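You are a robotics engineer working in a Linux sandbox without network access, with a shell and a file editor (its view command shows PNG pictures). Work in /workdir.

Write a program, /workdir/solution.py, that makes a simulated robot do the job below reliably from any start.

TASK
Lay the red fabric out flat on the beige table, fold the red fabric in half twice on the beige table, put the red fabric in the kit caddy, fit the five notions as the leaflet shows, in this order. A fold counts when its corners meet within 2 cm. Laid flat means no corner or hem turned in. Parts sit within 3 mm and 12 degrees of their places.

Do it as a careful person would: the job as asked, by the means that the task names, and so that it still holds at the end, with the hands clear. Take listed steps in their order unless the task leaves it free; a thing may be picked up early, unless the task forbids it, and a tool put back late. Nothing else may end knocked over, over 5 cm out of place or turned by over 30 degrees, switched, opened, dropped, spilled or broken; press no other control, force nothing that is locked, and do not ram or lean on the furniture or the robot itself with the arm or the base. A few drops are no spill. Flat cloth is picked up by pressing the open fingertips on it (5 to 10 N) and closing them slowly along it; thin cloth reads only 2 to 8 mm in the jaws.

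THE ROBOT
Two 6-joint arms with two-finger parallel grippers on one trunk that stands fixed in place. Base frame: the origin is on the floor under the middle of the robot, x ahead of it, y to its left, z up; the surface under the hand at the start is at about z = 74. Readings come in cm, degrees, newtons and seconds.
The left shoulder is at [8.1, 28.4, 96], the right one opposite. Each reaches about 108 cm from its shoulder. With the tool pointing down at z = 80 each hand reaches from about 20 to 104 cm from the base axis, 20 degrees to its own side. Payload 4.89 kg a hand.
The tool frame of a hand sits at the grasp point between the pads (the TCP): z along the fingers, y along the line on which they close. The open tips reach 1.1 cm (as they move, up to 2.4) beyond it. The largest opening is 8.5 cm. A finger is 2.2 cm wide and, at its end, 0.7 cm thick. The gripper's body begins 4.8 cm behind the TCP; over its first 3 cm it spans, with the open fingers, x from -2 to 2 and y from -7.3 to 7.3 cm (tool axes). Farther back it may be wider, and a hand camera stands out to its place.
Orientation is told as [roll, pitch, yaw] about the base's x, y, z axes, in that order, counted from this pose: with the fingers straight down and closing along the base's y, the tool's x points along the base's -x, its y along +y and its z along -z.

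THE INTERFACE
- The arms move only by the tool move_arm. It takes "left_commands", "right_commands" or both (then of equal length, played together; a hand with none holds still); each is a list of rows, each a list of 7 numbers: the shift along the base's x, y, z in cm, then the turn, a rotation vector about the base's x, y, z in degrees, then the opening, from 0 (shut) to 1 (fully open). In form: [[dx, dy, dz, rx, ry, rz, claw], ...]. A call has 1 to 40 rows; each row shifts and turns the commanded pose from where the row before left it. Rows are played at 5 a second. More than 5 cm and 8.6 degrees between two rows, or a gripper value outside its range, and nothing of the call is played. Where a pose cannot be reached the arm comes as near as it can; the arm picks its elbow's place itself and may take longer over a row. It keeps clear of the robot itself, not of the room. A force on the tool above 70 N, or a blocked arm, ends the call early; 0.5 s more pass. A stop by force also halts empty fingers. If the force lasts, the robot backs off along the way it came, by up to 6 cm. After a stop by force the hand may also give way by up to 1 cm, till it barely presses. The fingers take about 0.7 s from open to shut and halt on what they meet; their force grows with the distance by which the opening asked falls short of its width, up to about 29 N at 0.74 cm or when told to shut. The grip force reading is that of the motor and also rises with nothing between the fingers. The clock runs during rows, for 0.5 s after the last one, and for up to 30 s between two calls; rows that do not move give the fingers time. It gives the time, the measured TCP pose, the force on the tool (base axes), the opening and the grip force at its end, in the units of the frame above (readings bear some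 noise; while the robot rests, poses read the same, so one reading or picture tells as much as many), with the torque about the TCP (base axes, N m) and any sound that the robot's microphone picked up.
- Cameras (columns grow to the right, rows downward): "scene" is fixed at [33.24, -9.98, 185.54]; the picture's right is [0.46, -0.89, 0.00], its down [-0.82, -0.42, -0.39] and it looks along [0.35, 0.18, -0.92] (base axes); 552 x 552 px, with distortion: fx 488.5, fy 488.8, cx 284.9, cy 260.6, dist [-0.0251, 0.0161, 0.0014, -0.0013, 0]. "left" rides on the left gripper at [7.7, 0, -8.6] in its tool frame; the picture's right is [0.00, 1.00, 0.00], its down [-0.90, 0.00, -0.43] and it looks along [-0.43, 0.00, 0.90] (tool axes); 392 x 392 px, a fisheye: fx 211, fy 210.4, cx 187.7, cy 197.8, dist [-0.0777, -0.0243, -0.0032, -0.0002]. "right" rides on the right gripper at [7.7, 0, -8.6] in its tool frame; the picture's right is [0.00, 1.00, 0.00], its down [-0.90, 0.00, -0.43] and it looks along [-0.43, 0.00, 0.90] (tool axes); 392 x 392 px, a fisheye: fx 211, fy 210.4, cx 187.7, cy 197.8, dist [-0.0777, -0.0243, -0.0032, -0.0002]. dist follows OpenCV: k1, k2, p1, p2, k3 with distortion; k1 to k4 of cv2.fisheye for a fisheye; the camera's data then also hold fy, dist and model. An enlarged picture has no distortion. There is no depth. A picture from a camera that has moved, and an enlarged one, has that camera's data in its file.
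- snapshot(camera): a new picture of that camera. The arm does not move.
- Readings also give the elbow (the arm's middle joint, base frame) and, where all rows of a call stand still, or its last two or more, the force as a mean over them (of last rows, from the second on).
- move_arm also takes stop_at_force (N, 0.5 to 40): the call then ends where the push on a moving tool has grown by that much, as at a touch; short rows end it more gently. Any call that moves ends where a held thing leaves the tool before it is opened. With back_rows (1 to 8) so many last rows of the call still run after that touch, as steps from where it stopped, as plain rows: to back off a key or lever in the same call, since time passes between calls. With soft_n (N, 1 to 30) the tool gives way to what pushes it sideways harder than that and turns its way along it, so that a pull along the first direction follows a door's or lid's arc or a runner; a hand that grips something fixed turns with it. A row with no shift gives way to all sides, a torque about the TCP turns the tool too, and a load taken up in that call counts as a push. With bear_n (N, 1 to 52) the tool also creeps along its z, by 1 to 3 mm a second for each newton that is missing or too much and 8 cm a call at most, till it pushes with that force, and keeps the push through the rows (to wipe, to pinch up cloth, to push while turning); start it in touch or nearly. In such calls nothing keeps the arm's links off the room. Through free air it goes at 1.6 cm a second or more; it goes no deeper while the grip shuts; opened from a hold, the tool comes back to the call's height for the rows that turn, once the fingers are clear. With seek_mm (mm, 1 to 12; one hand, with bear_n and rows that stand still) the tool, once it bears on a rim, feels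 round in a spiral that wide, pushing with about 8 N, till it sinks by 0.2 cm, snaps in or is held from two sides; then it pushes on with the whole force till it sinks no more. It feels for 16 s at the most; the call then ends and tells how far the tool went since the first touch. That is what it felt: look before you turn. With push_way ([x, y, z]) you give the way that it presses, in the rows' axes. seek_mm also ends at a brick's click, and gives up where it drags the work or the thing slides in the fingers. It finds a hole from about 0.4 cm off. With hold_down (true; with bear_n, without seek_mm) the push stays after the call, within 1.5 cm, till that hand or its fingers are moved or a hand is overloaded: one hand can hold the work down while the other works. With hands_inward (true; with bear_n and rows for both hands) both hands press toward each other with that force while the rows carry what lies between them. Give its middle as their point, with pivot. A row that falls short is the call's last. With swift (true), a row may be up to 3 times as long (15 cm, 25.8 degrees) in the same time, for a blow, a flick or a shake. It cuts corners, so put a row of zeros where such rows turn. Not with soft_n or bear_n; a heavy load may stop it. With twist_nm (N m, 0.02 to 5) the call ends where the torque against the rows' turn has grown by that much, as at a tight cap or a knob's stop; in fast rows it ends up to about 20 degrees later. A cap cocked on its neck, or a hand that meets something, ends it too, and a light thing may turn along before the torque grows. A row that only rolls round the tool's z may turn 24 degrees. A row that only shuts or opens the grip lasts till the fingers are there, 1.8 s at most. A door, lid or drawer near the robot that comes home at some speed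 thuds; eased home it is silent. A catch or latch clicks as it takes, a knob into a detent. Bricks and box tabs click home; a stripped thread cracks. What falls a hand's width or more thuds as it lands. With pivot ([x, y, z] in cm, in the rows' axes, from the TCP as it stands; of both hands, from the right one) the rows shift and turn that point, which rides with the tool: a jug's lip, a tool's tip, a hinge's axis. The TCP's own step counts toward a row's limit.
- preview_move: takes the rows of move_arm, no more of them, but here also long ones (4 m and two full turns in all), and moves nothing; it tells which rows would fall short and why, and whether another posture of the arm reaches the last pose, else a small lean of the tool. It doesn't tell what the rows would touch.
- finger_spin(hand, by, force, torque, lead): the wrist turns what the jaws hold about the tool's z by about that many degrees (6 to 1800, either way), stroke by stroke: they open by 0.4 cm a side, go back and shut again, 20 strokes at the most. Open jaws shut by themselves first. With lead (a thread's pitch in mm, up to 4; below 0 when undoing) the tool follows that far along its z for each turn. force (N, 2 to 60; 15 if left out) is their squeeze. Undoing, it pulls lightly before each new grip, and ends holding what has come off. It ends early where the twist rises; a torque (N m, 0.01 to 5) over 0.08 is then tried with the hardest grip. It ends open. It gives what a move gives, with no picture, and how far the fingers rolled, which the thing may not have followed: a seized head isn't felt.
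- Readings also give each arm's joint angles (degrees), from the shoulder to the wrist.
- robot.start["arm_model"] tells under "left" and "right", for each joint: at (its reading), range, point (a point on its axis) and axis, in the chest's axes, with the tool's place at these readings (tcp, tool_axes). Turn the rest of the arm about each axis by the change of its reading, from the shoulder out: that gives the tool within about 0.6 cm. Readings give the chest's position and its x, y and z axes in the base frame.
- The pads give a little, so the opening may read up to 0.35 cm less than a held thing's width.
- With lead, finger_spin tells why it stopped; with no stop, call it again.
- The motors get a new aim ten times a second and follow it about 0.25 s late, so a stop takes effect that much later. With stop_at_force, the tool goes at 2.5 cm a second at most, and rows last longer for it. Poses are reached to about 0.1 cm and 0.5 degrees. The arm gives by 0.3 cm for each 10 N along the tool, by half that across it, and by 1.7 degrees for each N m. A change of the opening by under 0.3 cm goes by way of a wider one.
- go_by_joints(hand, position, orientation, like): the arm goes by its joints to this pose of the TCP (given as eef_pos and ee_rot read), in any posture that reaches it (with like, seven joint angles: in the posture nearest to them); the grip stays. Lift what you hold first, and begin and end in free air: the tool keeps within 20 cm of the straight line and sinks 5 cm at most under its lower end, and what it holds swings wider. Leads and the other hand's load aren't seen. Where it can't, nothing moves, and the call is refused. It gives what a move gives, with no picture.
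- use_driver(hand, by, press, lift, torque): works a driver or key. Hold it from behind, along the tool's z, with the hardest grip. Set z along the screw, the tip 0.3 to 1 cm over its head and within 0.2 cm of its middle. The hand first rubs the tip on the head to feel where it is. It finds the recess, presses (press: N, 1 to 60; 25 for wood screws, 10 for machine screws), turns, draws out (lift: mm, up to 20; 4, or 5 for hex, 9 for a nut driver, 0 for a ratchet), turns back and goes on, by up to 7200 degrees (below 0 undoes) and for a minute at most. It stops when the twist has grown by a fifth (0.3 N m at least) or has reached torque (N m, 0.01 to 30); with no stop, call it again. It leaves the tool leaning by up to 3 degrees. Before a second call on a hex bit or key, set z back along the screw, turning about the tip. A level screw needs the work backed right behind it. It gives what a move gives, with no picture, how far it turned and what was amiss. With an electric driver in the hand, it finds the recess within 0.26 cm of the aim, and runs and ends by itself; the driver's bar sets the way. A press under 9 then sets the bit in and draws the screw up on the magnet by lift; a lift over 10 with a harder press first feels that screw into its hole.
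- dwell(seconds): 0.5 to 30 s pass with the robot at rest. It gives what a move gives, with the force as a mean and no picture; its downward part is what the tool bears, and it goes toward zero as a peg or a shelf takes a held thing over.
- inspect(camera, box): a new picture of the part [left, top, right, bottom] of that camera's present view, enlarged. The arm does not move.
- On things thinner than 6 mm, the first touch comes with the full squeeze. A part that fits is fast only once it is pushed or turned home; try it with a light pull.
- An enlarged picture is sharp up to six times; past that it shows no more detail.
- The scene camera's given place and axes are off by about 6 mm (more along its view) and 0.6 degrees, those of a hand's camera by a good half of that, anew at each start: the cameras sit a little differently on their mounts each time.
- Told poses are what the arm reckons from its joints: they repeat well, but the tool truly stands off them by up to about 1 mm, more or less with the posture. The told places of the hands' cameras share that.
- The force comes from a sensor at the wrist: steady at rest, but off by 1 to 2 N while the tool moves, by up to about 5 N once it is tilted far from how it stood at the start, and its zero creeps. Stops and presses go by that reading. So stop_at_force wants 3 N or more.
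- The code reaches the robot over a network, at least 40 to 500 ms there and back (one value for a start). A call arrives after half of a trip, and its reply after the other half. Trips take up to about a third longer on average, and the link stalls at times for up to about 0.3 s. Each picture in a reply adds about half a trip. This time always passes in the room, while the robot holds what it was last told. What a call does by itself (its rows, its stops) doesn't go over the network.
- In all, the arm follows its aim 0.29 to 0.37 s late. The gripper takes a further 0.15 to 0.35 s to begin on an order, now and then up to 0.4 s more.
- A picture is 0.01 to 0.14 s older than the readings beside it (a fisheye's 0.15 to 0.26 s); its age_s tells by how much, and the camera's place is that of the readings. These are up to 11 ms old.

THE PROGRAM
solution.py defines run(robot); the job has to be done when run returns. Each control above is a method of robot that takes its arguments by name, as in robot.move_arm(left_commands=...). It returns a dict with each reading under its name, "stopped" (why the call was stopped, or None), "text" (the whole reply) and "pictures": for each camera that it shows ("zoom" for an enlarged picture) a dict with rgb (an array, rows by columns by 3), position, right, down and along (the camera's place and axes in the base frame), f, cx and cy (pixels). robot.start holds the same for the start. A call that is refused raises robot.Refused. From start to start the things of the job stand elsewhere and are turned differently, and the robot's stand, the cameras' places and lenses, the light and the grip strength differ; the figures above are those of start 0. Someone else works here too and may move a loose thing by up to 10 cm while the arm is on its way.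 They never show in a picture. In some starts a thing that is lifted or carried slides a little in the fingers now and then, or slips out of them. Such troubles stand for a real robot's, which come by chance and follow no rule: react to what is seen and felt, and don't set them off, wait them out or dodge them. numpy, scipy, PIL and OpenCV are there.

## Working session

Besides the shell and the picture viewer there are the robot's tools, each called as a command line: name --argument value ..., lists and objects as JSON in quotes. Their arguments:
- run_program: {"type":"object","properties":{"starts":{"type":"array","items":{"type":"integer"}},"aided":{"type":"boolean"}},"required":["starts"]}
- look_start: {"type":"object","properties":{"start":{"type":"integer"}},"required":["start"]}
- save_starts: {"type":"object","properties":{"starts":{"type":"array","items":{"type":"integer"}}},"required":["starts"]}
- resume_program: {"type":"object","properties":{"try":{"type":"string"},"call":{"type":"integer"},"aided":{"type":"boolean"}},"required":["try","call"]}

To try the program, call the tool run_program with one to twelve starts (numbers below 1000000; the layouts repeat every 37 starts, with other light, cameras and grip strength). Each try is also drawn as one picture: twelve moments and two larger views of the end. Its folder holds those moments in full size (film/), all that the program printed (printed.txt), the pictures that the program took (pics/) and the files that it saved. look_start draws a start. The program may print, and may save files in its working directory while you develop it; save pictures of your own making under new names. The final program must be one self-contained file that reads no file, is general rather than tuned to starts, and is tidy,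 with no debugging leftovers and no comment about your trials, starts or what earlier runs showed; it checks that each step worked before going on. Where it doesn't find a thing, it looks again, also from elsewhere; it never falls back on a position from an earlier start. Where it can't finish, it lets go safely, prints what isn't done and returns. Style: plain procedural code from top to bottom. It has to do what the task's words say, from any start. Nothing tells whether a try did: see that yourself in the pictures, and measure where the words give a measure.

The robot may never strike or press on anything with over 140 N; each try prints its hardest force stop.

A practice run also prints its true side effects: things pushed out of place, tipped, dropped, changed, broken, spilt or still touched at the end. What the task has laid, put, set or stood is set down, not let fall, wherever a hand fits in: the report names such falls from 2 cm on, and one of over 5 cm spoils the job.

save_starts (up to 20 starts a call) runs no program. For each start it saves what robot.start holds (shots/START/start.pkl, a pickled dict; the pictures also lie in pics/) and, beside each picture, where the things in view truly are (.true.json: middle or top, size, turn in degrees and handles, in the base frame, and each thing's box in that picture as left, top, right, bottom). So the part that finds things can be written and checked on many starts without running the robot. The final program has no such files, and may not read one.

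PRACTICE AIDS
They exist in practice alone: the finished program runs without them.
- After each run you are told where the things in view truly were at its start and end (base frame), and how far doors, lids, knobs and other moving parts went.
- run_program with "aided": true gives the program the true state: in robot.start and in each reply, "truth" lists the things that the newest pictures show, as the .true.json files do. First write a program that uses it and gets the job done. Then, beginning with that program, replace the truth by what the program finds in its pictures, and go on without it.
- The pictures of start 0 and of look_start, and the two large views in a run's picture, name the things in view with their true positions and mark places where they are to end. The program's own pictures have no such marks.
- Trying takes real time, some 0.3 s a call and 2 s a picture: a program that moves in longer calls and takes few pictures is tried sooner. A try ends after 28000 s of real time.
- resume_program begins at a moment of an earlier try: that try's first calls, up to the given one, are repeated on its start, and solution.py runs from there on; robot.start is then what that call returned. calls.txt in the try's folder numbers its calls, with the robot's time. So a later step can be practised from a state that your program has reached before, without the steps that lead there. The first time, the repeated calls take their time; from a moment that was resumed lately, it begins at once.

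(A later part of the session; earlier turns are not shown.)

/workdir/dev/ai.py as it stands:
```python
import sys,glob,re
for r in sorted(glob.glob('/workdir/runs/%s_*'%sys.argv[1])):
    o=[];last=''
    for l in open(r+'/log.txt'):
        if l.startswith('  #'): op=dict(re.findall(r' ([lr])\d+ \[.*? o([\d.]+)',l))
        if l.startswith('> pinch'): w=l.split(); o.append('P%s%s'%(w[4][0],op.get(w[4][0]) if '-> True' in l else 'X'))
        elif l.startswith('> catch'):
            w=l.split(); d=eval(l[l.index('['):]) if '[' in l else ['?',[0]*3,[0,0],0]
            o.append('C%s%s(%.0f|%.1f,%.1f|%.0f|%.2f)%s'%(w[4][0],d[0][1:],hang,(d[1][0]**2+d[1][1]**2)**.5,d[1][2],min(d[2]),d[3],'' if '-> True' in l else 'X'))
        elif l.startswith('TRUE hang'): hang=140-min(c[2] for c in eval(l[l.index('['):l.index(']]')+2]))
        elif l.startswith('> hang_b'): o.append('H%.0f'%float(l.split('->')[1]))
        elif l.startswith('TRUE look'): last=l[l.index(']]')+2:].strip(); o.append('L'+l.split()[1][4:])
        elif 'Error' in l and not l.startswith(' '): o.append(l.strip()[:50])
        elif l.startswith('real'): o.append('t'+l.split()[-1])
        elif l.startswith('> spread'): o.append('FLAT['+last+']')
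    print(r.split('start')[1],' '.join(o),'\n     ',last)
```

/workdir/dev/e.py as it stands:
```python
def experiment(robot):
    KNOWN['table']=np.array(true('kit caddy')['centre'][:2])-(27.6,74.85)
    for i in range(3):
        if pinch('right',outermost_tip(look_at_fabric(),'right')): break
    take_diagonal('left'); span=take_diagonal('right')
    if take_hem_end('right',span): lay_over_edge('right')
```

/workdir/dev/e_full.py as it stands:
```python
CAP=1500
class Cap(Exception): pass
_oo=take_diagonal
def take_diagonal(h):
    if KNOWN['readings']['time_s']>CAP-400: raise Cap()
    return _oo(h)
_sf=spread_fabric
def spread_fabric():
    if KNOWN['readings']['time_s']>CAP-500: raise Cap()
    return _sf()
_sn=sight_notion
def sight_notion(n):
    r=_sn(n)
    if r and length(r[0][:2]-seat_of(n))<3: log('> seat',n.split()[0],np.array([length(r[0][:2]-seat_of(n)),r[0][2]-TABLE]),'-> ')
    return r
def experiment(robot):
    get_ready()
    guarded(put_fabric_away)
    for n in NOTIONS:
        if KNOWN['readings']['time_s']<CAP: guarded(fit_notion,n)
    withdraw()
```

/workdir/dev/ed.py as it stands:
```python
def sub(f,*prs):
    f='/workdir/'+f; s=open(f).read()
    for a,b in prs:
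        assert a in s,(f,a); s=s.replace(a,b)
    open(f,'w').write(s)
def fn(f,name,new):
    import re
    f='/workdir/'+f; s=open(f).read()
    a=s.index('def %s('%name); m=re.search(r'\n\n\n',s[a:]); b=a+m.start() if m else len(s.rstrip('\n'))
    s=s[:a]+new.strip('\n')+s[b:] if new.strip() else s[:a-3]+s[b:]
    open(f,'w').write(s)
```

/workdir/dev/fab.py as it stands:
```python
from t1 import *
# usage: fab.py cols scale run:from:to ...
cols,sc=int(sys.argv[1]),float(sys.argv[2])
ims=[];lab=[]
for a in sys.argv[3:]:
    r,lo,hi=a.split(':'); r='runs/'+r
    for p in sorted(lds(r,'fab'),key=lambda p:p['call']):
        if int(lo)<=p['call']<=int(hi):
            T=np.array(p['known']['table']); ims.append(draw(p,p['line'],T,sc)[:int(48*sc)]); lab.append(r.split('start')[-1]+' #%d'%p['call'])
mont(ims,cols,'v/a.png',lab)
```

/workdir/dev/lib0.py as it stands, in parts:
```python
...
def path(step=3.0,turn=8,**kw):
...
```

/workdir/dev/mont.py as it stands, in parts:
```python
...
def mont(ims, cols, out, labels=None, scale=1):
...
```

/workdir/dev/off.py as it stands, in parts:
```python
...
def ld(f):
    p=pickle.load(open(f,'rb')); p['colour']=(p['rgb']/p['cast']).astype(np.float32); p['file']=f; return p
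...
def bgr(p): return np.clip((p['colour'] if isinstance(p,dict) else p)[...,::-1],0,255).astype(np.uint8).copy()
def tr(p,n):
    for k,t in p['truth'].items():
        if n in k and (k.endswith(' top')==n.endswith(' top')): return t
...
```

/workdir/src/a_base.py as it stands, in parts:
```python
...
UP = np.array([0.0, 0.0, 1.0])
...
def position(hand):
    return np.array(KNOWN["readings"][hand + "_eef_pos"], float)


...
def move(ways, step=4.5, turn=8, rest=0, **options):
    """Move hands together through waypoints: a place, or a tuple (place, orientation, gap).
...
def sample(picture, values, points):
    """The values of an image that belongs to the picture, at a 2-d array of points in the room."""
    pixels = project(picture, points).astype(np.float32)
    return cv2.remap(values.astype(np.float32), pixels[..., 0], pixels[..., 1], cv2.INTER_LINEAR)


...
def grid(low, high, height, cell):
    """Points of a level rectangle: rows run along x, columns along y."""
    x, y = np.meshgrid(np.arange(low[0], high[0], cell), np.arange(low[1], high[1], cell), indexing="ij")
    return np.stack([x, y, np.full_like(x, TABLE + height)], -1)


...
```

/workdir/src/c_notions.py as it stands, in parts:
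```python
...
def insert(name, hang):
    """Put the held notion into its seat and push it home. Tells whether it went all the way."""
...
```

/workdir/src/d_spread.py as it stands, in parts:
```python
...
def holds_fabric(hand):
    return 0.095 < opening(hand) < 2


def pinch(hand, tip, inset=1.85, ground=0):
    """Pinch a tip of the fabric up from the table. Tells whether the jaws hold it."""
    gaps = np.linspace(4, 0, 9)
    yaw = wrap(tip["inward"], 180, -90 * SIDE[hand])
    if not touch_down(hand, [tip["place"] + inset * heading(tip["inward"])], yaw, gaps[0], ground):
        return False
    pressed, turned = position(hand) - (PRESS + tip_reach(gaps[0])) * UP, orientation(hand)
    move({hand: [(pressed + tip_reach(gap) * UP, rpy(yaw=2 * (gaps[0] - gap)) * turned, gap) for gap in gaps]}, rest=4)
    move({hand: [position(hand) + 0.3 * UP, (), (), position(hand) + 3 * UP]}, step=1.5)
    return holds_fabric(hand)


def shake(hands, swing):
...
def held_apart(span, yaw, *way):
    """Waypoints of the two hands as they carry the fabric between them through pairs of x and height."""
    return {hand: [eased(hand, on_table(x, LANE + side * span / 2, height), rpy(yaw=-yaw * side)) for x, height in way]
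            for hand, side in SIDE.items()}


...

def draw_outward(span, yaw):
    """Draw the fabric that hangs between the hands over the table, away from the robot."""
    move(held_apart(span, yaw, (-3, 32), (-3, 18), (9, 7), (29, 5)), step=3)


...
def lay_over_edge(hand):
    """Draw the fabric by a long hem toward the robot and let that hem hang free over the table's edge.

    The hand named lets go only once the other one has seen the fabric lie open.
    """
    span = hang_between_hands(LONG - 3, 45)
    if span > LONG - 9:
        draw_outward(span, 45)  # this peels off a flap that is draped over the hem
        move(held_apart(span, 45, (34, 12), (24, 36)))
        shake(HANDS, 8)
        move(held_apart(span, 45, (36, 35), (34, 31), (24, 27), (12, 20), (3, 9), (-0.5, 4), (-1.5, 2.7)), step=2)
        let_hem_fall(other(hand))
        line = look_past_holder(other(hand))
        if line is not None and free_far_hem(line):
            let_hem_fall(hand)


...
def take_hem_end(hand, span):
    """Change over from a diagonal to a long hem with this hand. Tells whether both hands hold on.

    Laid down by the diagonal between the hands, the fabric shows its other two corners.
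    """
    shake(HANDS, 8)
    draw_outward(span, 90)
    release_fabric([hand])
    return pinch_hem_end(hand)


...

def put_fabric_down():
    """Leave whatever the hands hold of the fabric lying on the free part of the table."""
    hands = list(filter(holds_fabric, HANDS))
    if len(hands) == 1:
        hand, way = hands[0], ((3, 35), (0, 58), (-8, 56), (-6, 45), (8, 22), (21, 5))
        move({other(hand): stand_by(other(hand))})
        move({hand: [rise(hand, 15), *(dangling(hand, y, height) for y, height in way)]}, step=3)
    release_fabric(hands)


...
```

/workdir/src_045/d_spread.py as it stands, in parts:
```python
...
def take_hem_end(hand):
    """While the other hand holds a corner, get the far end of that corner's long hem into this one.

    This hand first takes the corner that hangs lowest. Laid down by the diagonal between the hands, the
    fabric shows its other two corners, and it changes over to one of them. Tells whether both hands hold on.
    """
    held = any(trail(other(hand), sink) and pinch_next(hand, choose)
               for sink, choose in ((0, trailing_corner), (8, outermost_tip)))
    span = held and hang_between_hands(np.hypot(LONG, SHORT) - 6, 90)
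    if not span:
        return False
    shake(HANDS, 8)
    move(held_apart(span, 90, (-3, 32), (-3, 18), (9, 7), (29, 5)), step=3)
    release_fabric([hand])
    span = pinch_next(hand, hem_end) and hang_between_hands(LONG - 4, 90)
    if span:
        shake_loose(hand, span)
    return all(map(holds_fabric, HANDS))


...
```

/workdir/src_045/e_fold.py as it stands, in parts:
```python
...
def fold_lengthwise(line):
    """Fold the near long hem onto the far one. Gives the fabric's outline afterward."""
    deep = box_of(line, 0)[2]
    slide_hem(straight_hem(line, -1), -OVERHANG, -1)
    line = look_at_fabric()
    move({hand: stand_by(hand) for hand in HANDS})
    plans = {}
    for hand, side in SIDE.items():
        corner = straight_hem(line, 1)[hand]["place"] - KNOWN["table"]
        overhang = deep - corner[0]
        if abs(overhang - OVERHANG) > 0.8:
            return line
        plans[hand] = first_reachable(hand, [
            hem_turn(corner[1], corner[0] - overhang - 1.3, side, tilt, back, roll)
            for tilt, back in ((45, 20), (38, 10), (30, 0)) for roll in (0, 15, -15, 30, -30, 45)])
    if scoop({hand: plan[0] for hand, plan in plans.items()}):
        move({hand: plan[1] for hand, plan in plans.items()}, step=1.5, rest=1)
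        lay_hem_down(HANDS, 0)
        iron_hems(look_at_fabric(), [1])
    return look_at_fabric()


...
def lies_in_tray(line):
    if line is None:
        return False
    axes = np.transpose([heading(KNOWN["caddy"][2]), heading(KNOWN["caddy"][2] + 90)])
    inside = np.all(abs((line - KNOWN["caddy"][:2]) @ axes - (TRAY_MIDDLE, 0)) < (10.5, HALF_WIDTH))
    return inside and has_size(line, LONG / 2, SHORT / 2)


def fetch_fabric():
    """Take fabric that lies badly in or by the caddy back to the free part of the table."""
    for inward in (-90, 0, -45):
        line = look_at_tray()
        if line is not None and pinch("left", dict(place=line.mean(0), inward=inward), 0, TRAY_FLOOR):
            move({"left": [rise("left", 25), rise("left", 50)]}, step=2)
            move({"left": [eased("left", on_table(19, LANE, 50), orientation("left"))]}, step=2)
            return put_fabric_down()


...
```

run_program --starts '[38,45,47,56,40,44,55]' --aided true

```text
start 38: the program ran to its end; ended at 170 s after 61 calls; force stops 0; side effects: kit fabric is still touched; picture: runs/054_start38/film.png
truly, at the start (base frame, cm): red fabric middle [60.2, -6.3, 76.2], its own corners [[67.5, -11.2, 74.6], [58.5, 4.8, 74.6], [62.2, -9.7, 78.7], [61.6, -21.8, 74.1]], 20% lying open; beige table top [81.5, 32.0, 74.0], turned 90.0 degrees; kit caddy top [70.3, 35.0, 75.1], turned -90.0 degrees; fabric glue pen middle [53.1, 55.3, 77.6], turned -159.0 degrees; round tape measure middle [45.8, 40.8, 75.4], turned -90.0 degrees; brass thimble middle [47.3, 64.6, 75.1], turned 3.0 degrees; pincushion middle [43.0, 26.6, 76.3], turned -43.0 degrees; chalk liner middle [48.3, 33.8, 77.3], turned 168.0 degrees; kit caddy middle [66.2, 35.0, 76.0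], turned -90.0 degrees; black class mat middle [61.0, 35.0, 74.1], turned -90.0 degrees; leaflet middle [97.0, 12.2, 87.3], turned -81.0 degrees
truly, at the end (base frame, cm): red fabric middle [44.5, -16.5, 74.8], its own corners [[35.3, -34.1, 73.7], [39.2, 9.1, 74.3], [45.3, -16.0, 74.1], [63.2, -33.9, 74.9]], 42% lying open; beige table top [81.5, 32.0, 74.0], turned 90.0 degrees; kit caddy top [70.3, 35.0, 75.1], turned -90.0 degrees; fabric glue pen middle [53.1, 55.3, 77.6], turned -159.0 degrees; round tape measure middle [45.8, 40.8, 75.4], turned -90.0 degrees; brass thimble middle [47.3, 64.6, 75.1], turned 3.0 degrees; pincushion middle [43.0, 26.6, 76.3], turned -43.0 degrees; chalk liner middle [48.3, 33.8, 77.3], turned 168.0 degrees; kit caddy middle [66.2, 35.0, 76.0], turned -90.0 degrees; black class mat middle [61.0, 35.0, 74.1], turned -90.0 degrees; leaflet middle [97.0, 12.2, 87.3], turned -81.0 degrees

start 45: the program ran to its end; ended at 186 s after 60 calls; force stops 0; side effects: kit fabric is still touched; picture: runs/054_start45/film.png
truly, at the start (base frame, cm): red fabric middle [64.7, -17.1, 76.2], its own corners [[71.7, -20.7, 76.1], [62.6, -6.5, 75.9], [66.2, -20.0, 78.2], [62.7, -33.9, 74.1]], 20% lying open; beige table top [86.5, 27.0, 74.0], turned 90.0 degrees; kit caddy top [75.3, 30.0, 75.1], turned -90.0 degrees; fabric glue pen middle [57.6, 51.7, 77.6], turned 114.0 degrees; round tape measure middle [50.8, 35.8, 75.4], turned -90.0 degrees; brass thimble middle [52.3, 49.6, 75.1], turned 129.0 degrees; pincushion middle [48.6, 20.6, 76.3], turned -22.0 degrees; chalk liner middle [45.7, 44.4, 77.3], turned 100.0 degrees; black class mat middle [66.0, 30.0, 74.1], turned -90.0 degrees; kit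 caddy middle [71.2, 30.0, 76.0], turned -90.0 degrees
truly, at the end (base frame, cm): red fabric middle [48.8, -20.8, 74.8], its own corners [[41.3, -39.4, 74.6], [43.1, 3.7, 76.5], [55.9, -16.7, 74.1], [65.8, -38.6, 75.2]], 40% lying open; beige table top [86.5, 27.0, 74.0], turned 90.0 degrees; kit caddy top [75.3, 30.0, 75.1], turned -90.0 degrees; fabric glue pen middle [57.6, 51.7, 77.6], turned 114.0 degrees; round tape measure middle [50.8, 35.8, 75.4], turned -90.0 degrees; brass thimble middle [52.3, 49.6, 75.1], turned 129.0 degrees; pincushion middle [48.6, 20.6, 76.3], turned -22.0 degrees; chalk liner middle [45.7, 44.4, 77.3], turned 100.0 degrees; kit caddy middle [71.2, 30.0, 76.0], turned -90.0 degrees; black class mat middle [66.0, 30.0, 74.1], turned -90.0 degrees; leaflet middle [101.1, 11.4, 87.3], turned -90.0 degrees

start 47: the program ran to its end; ended at 186 s after 64 calls; force stops 0; side effects: none; picture: runs/054_start47/film.png
truly, at the start (base frame, cm): red fabric middle [73.2, -15.4, 75.9], its own corners [[80.1, -20.1, 75.1], [73.0, -2.6, 75.1], [70.7, -22.0, 77.6], [73.4, -31.2, 74.1]], 21% lying open; beige table top [91.5, 27.0, 74.0], turned 90.0 degrees; kit caddy top [80.3, 30.0, 75.1], turned -90.0 degrees; fabric glue pen middle [51.5, 33.7, 77.9], turned -167.0 degrees; round tape measure middle [56.8, 4.2, 75.1], turned 13.0 degrees; brass thimble middle [57.0, 52.1, 75.1], turned 93.0 degrees; pincushion middle [51.6, 27.0, 76.3], turned -40.0 degrees; chalk liner middle [55.9, 20.3, 77.3], turned -173.0 degrees; black class mat middle [71.0, 30.0, 74.1], turned -90.0 degrees; kit caddy middle [76.2, 30.0, 76.0], turned -90.0 degrees
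truly, at the end (base frame, cm): red fabric middle [60.4, -17.2, 74.1], its own corners [[45.2, -38.8, 74.7], [47.2, 5.0, 71.7], [74.1, 6.0, 74.1], [74.1, -39.7, 74.1]], 94% lying open; beige table top [91.5, 27.0, 74.0], turned 90.0 degrees; kit caddy top [80.3, 30.0, 75.1], turned -90.0 degrees; fabric glue pen middle [51.5, 33.7, 77.9], turned -167.0 degrees; round tape measure middle [56.8, 4.2, 75.1], turned 13.0 degrees; brass thimble middle [57.0, 52.1, 75.1], turned 93.0 degrees; pincushion middle [51.6, 27.0, 76.3], turned -40.0 degrees; chalk liner middle [55.9, 20.3, 77.3], turned -173.0 degrees; kit caddy middle [76.2, 30.0, 76.0], turned -90.0 degrees; black class mat middle [71.0, 30.0, 74.1], turned -90.0 degrees

start 56: the program ran to its end; ended at 201 s after 60 calls; force stops 0; side effects: kit fabric is still touched; picture: runs/054_start56/film.png
truly, at the start (base frame, cm): red fabric middle [67.3, -19.6, 76.2], its own corners [[74.5, -24.1, 75.7], [63.4, -9.4, 75.4], [68.3, -22.7, 78.7], [67.7, -35.6, 74.1]], 19% lying open; beige table top [86.5, 22.0, 74.0], turned 90.0 degrees; kit caddy top [75.3, 25.0, 75.1], turned -90.0 degrees; fabric glue pen middle [47.7, 25.4, 77.9], turned 9.0 degrees; round tape measure middle [59.5, 1.3, 75.1], turned -128.0 degrees; brass thimble middle [44.4, 18.9, 75.3], turned 121.0 degrees; pincushion middle [53.5, 44.7, 76.0], turned -54.0 degrees; chalk liner middle [47.9, 31.5, 77.3], turned -148.0 degrees; black class mat middle [66.0, 25.0, 74.1], turned -90.0 degrees; kit caddy middle [71.2, 25.0, 76.0], turned -90.0 degrees
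truly, at the end (base frame, cm): red fabric middle [49.3, -26.6, 74.9], its own corners [[41.4, -44.0, 75.5], [41.6, -1.0, 73.2], [53.8, -21.3, 74.1], [62.7, -46.6, 74.8]], 44% lying open; beige table top [86.5, 22.0, 74.0], turned 90.0 degrees; kit caddy top [75.3, 25.0, 75.1], turned -90.0 degrees; fabric glue pen middle [47.7, 25.4, 77.9], turned 9.0 degrees; round tape measure middle [59.5, 1.3, 75.1], turned -128.0 degrees; brass thimble middle [44.4, 18.9, 75.3], turned 121.0 degrees; pincushion middle [53.5, 44.7, 76.0], turned -54.0 degrees; chalk liner middle [47.9, 31.5, 77.3], turned -148.0 degrees; kit caddy middle [71.2, 25.0, 76.0], turned -90.0 degrees; black class mat middle [66.0, 25.0, 74.1], turned -90.0 degrees

start 40: the program ran to its end; ended at 165 s after 61 calls; force stops 0; side effects: kit fabric is still touched; picture: runs/054_start40/film.png
truly, at the start (base frame, cm): red fabric middle [64.8, -15.5, 76.2], its own corners [[72.5, -21.1, 74.3], [65.8, -5.2, 74.6], [66.6, -17.5, 78.7], [63.0, -31.8, 74.1]], 21% lying open; beige table top [86.5, 22.0, 74.0], turned 90.0 degrees; kit caddy top [75.3, 25.0, 75.1], turned -90.0 degrees; fabric glue pen middle [50.3, 44.6, 75.0], turned -166.0 degrees; round tape measure middle [50.8, 30.8, 75.4], turned -90.0 degrees; brass thimble middle [52.3, 47.8, 75.1], turned 164.0 degrees; pincushion middle [50.8, 17.9, 76.3], turned -90.0 degrees; chalk liner middle [52.9, 0.9, 77.0], turned 167.0 degrees; black class mat middle [66.0, 25.0, 74.1], turned -90.0 degrees; kit caddy middle [71.2, 25.0, 76.0], turned -90.0 degrees
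truly, at the end (base frame, cm): red fabric middle [49.2, -26.1, 74.9], its own corners [[40.3, -43.6, 75.1], [41.2, -1.6, 75.2], [57.5, -22.6, 74.1], [65.8, -44.2, 76.7]], 41% lying open; beige table top [86.5, 22.0, 74.0], turned 90.0 degrees; kit caddy top [75.3, 25.0, 75.1], turned -90.0 degrees; fabric glue pen middle [50.3, 44.6, 75.0], turned -166.0 degrees; round tape measure middle [50.8, 30.8, 75.4], turned -90.0 degrees; brass thimble middle [52.3, 47.8, 75.1], turned 164.0 degrees; pincushion middle [50.8, 17.9, 76.3], turned -90.0 degrees; chalk liner middle [55.6, 0.3, 74.8], turned -102.0 degrees; kit caddy middle [71.2, 25.0, 76.0], turned -90.0 degrees; black class mat middle [66.0, 25.0, 74.1], turned -90.0 degrees; leaflet middle [101.8, 3.2, 87.3], turned -79.0 degrees

start 44: the program ran to its end; ended at 207 s after 61 calls; force stops 0; side effects: kit fabric is still touched; picture: runs/054_start44/film.png
truly, at the start (base frame, cm): red fabric middle [68.1, -12.9, 76.4], its own corners [[74.7, -16.6, 76.0], [67.2, -3.0, 74.8], [70.3, -15.9, 79.8], [68.1, -28.7, 74.1]], 18% lying open; beige table top [96.5, 27.0, 74.0], turned 90.0 degrees; kit caddy top [85.3, 30.0, 75.1], turned -90.0 degrees; fabric glue pen middle [61.8, 48.6, 75.0], turned 0.0 degrees; round tape measure middle [68.9, 8.6, 75.1], turned 121.0 degrees; brass thimble middle [62.5, 34.4, 75.4], turned -14.0 degrees; pincushion middle [59.9, 18.4, 76.3], turned 143.0 degrees; chalk liner middle [56.8, 30.7, 77.3], turned -24.0 degrees; black class mat middle [76.0, 30.0, 74.1], turned -90.0 degrees; kit caddy middle [81.2, 30.0, 76.0], turned -90.0 degrees
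truly, at the end (base frame, cm): red fabric middle [59.4, -19.9, 74.9], its own corners [[51.1, -37.8, 73.9], [49.7, 4.0, 72.2], [54.7, -18.7, 74.1], [77.6, -38.3, 76.3]], 45% lying open; beige table top [96.5, 27.0, 74.0], turned 90.0 degrees; kit caddy top [85.3, 30.0, 75.1], turned -90.0 degrees; fabric glue pen middle [61.8, 48.6, 75.0], turned 0.0 degrees; round tape measure middle [68.9, 8.6, 75.1], turned 121.0 degrees; brass thimble middle [62.5, 34.4, 75.4], turned -14.0 degrees; pincushion middle [59.9, 18.4, 76.3], turned 143.0 degrees; chalk liner middle [56.8, 30.7, 77.3], turned -24.0 degrees; kit caddy middle [81.2, 30.0, 76.0], turned -90.0 degrees; black class mat middle [76.0, 30.0, 74.1], turned -90.0 degrees

start 55: the program ran to its end; ended at 199 s after 63 calls; force stops 0; side effects: none; picture: runs/054_start55/film.png
truly, at the start (base frame, cm): red fabric middle [70.9, -16.6, 76.4], its own corners [[78.6, -19.9, 76.8], [71.7, -7.0, 74.1], [73.7, -17.5, 78.2], [72.2, -33.3, 74.2]], 20% lying open; beige table top [91.5, 27.0, 74.0], turned 90.0 degrees; kit caddy top [80.3, 30.0, 75.1], turned -90.0 degrees; fabric glue pen middle [52.4, 29.3, 77.9], turned 153.0 degrees; round tape measure middle [52.5, 35.4, 75.4], turned 122.0 degrees; brass thimble middle [55.6, 18.2, 75.4], turned -61.0 degrees; pincushion middle [62.1, 53.4, 76.0], turned -31.0 degrees; chalk liner middle [54.7, 23.4, 77.3], turned 71.0 degrees; kit caddy middle [76.2, 30.0, 76.0], turned -90.0 degrees; black class mat middle [71.0, 30.0, 74.1], turned -90.0 degrees
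truly, at the end (base frame, cm): red fabric middle [61.6, -17.9, 74.1], its own corners [[45.9, -39.7, 74.4], [47.4, 4.3, 73.4], [76.5, 4.7, 74.1], [75.1, -41.1, 74.1]], 95% lying open; beige table top [91.5, 27.0, 74.0], turned 90.0 degrees; kit caddy top [80.3, 30.0, 75.1], turned -90.0 degrees; fabric glue pen middle [52.4, 29.3, 77.9], turned 153.0 degrees; round tape measure middle [52.5, 35.4, 75.4], turned 122.0 degrees; brass thimble middle [55.6, 18.2, 75.4], turned -61.0 degrees; pincushion middle [62.1, 53.4, 76.0], turned -31.0 degrees; chalk liner middle [54.7, 23.4, 77.3], turned 71.0 degrees; kit caddy middle [76.2, 30.0, 76.0], turned -90.0 degrees; black class mat middle [71.0, 30.0, 74.1], turned -90.0 degrees
```

```bash
cd /workdir; python3 dev/ai.py 054; python3 dev/fab.py 4 5.5 $(for s in 38 45 47 56 40 44 55; do echo 054_start$s:55:99; done)
```

```text
38 L#4 Pr0.20 Cl1(46|0.7,1.2|8|0.16) H49 Cr3(52|0.9,1.7|4|0.16) H49 L#42 Pr0.24 H41 L#61 t170.1 
      30:27.9 21:25.8 32:25.3 01:43.4 31:49.2 02:20.7 0.42 77.1
40 L#4 Pr0.13 Cl1(47|0.5,1.9|4|0.17) H49 Cr3(50|1.3,1.1|6|0.17) H49 L#42 Pr0.21 H40 L#61 t164.8 
      30:25.6 21:26.6 32:23.3 01:42.0 31:49.2 02:27.2 0.41 77.2
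44 L#4 Pr0.20 Cl1(42|1.8,0.9|14|0.16) H49 Cr3(51|1.2,1.5|9|0.20) H49 L#42 Pr0.20 H40 L#61 t206.1 
      30:26.6 21:23.3 32:30.2 01:41.9 31:50.8 02:19.4 0.45 77.8
45 L#4 Pr0.14 Cl1(54|0.2,2.0|5|0.22) H49 Cr3(52|2.1,1.2|4|0.14) H49 L#42 Pr0.22 H43 L#60 t184.9 
      30:24.5 21:24.2 32:24.1 01:43.2 31:48.0 02:27.0 0.4 77.3
47 L#4 Pr0.15 Cl1(51|0.1,1.5|4|0.20) H49 Cr3(51|2.0,1.7|9|0.15) H49 L#42 Pr0.20 H42 L#61 t186.0 
      30:28.2 21:27.1 32:45.8 01:44.3 31:52.3 02:53.3 0.93 76.7
55 L#4 Pr0.16 Cl1(48|1.0,1.1|8|0.16) H49 Cr3(53|1.2,0.5|9|0.12) H49 L#42 Pr0.20 H43 L#60 t198.5 
      30:29.0 21:29.1 32:45.8 01:44.0 31:53.1 02:53.9 0.95 75.5
56 L#4 Pr0.20 Cl1(46|2.5,1.1|6|0.16) H49 Cr3(51|3.2,1.8|7|0.20) H49 L#42 Pr0.24 H43 L#60 t200.5 
      30:21.5 21:23.7 32:26.8 01:43.1 31:50.3 02:25.9 0.44 77.2
```

View /workdir/v/a.png

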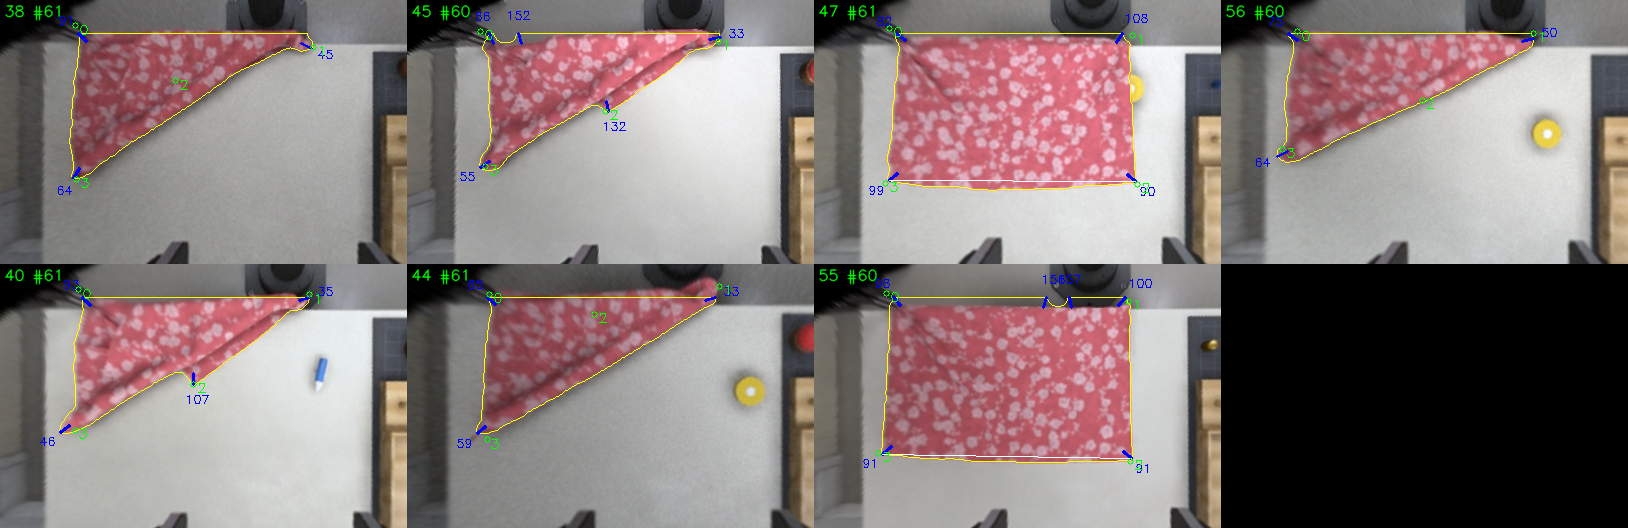

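```bash
cd /workdir && python3 - <<'E'
import sys; sys.path.insert(0,'dev')
from ed import *
F='src/d_spread.py'
sub(F,('''        draw_outward(span, 45)  # this peels off a flap that is draped over the hem
        move(held_apart(span, 45, (34, 12), (24, 36)))
''',''),
('    draw_outward(span, 90)\n','    move(held_apart(span, 90, (-3, 32), (-3, 18), (9, 7), (29, 5)), step=3)\n'))
fn(F,'draw_outward','')
E
cat dev/off.py; cat > dev/tf.py <<'E'
from off import *
ims=[];lab=[]
for a in sys.argv[1:]:
    r,n=a.split(':'); p=ld(glob.glob(f'runs/{r}/k{int(n):03d}_fab.pkl')[0]); C=np.array(tr(p,'red fabric')['own_corners']); c=C[np.argsort(C[:,0])[:2],:2].mean(0)
    pts=grid(c-(1,14),c+(17,14),0.3,0.05); ims.append(bgr(sample(p,p['colour'],pts))); lab.append(a)
mont(ims,3,'v/a.png',lab)
E
python3 dev/tf.py 054_start38:42 054_start45:42 054_start56:42 054_start47:42 054_start55:42 053_start43:123
```

```text
import sys,glob,pickle,os
sys.path.insert(0,'/workdir/dev')
from mont import mont
for f in sorted(glob.glob('/workdir/src/*.py')): exec(compile(open(f).read(),f,'exec'))
np.set_printoptions(precision=2,suppress=True,linewidth=200)
def ld(f):
    p=pickle.load(open(f,'rb')); p['colour']=(p['rgb']/p['cast']).astype(np.float32); p['file']=f; return p
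def lds(run,tag): return [ld(f) for f in sorted(glob.glob(f'{run}/k*_{tag}.pkl'))]
def bgr(p): return np.clip((p['colour'] if isinstance(p,dict) else p)[...,::-1],0,255).astype(np.uint8).copy()
def tr(p,n):
    for k,t in p['truth'].items():
        if n in k and (k.endswith(' top')==n.endswith(' top')): return t
RUNS=sorted(glob.glob('/workdir/runs/02[34]_*'))
```

View /workdir/v/a.png

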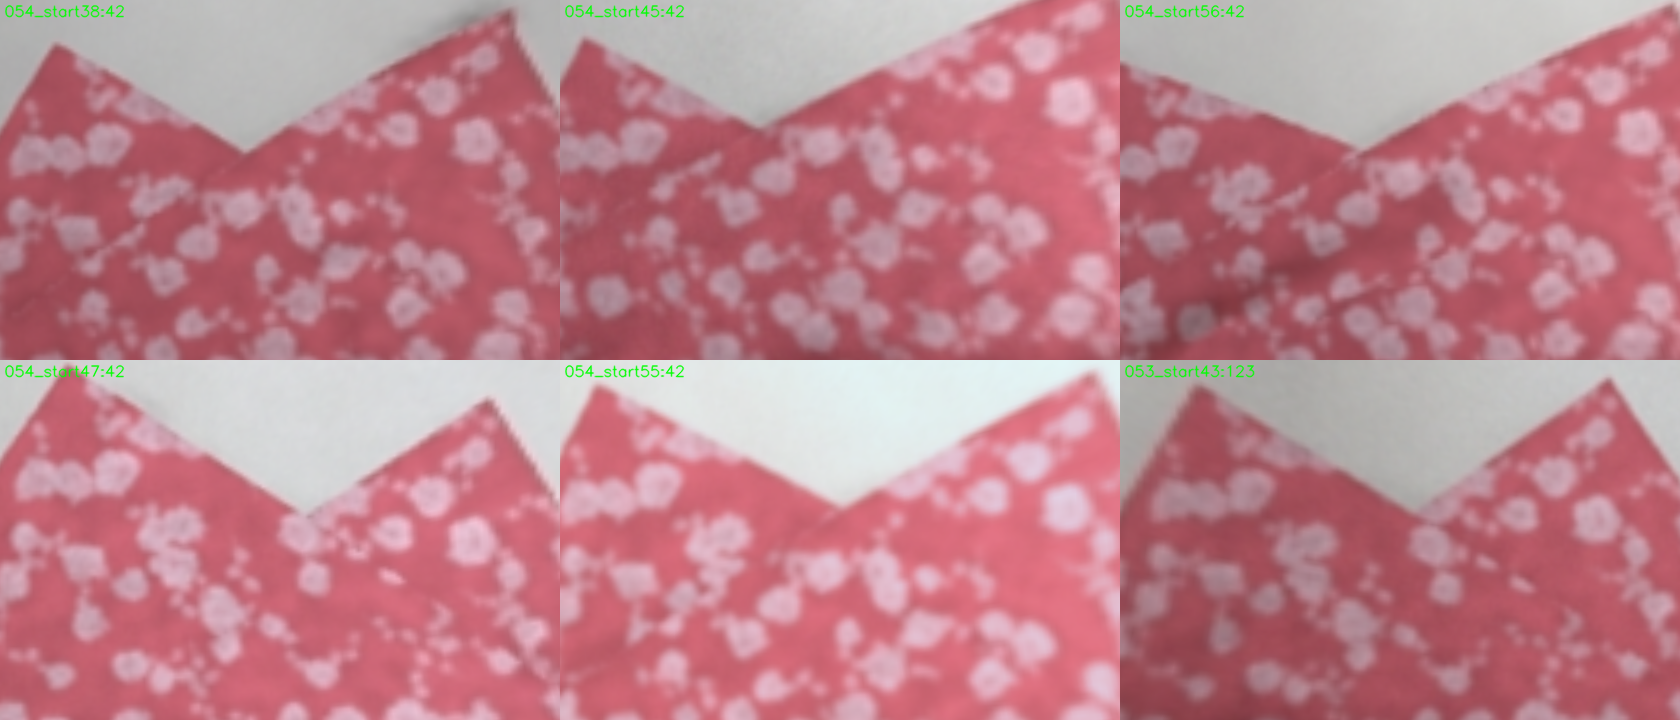

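```bash
cd /workdir && python3 - <<'E'
import sys; sys.path.insert(0,'dev')
from ed import *
sub('src/d_spread.py',('''position(hand) + 3 * UP]}, step=1.5)
    return holds_fabric(hand)''','''position(hand) + 3 * UP]}, step=1.5)
    if not holds_fabric(hand):
        move({hand: [(None, None, gaps[0])]}, rest=3)
    return holds_fabric(hand)'''))
sub('src/e_fold.py',('corner[0] - overhang - 1.3','corner[0] - overhang - 1.0'),
('''        if line is not None and pinch("left", dict(''','''        if line is None:
            return
        if pinch("left", dict('''),
('            return put_fabric_down()','            put_fabric_down()\n            return'))
E
cp dev/e_full.py dev/e.py; sed -i 's/^CAP=1500/CAP=1600/' dev/e.py; bash dev/b.sh; rm -rf src_055; cp -r src src_055
```

```text
(no output)
```

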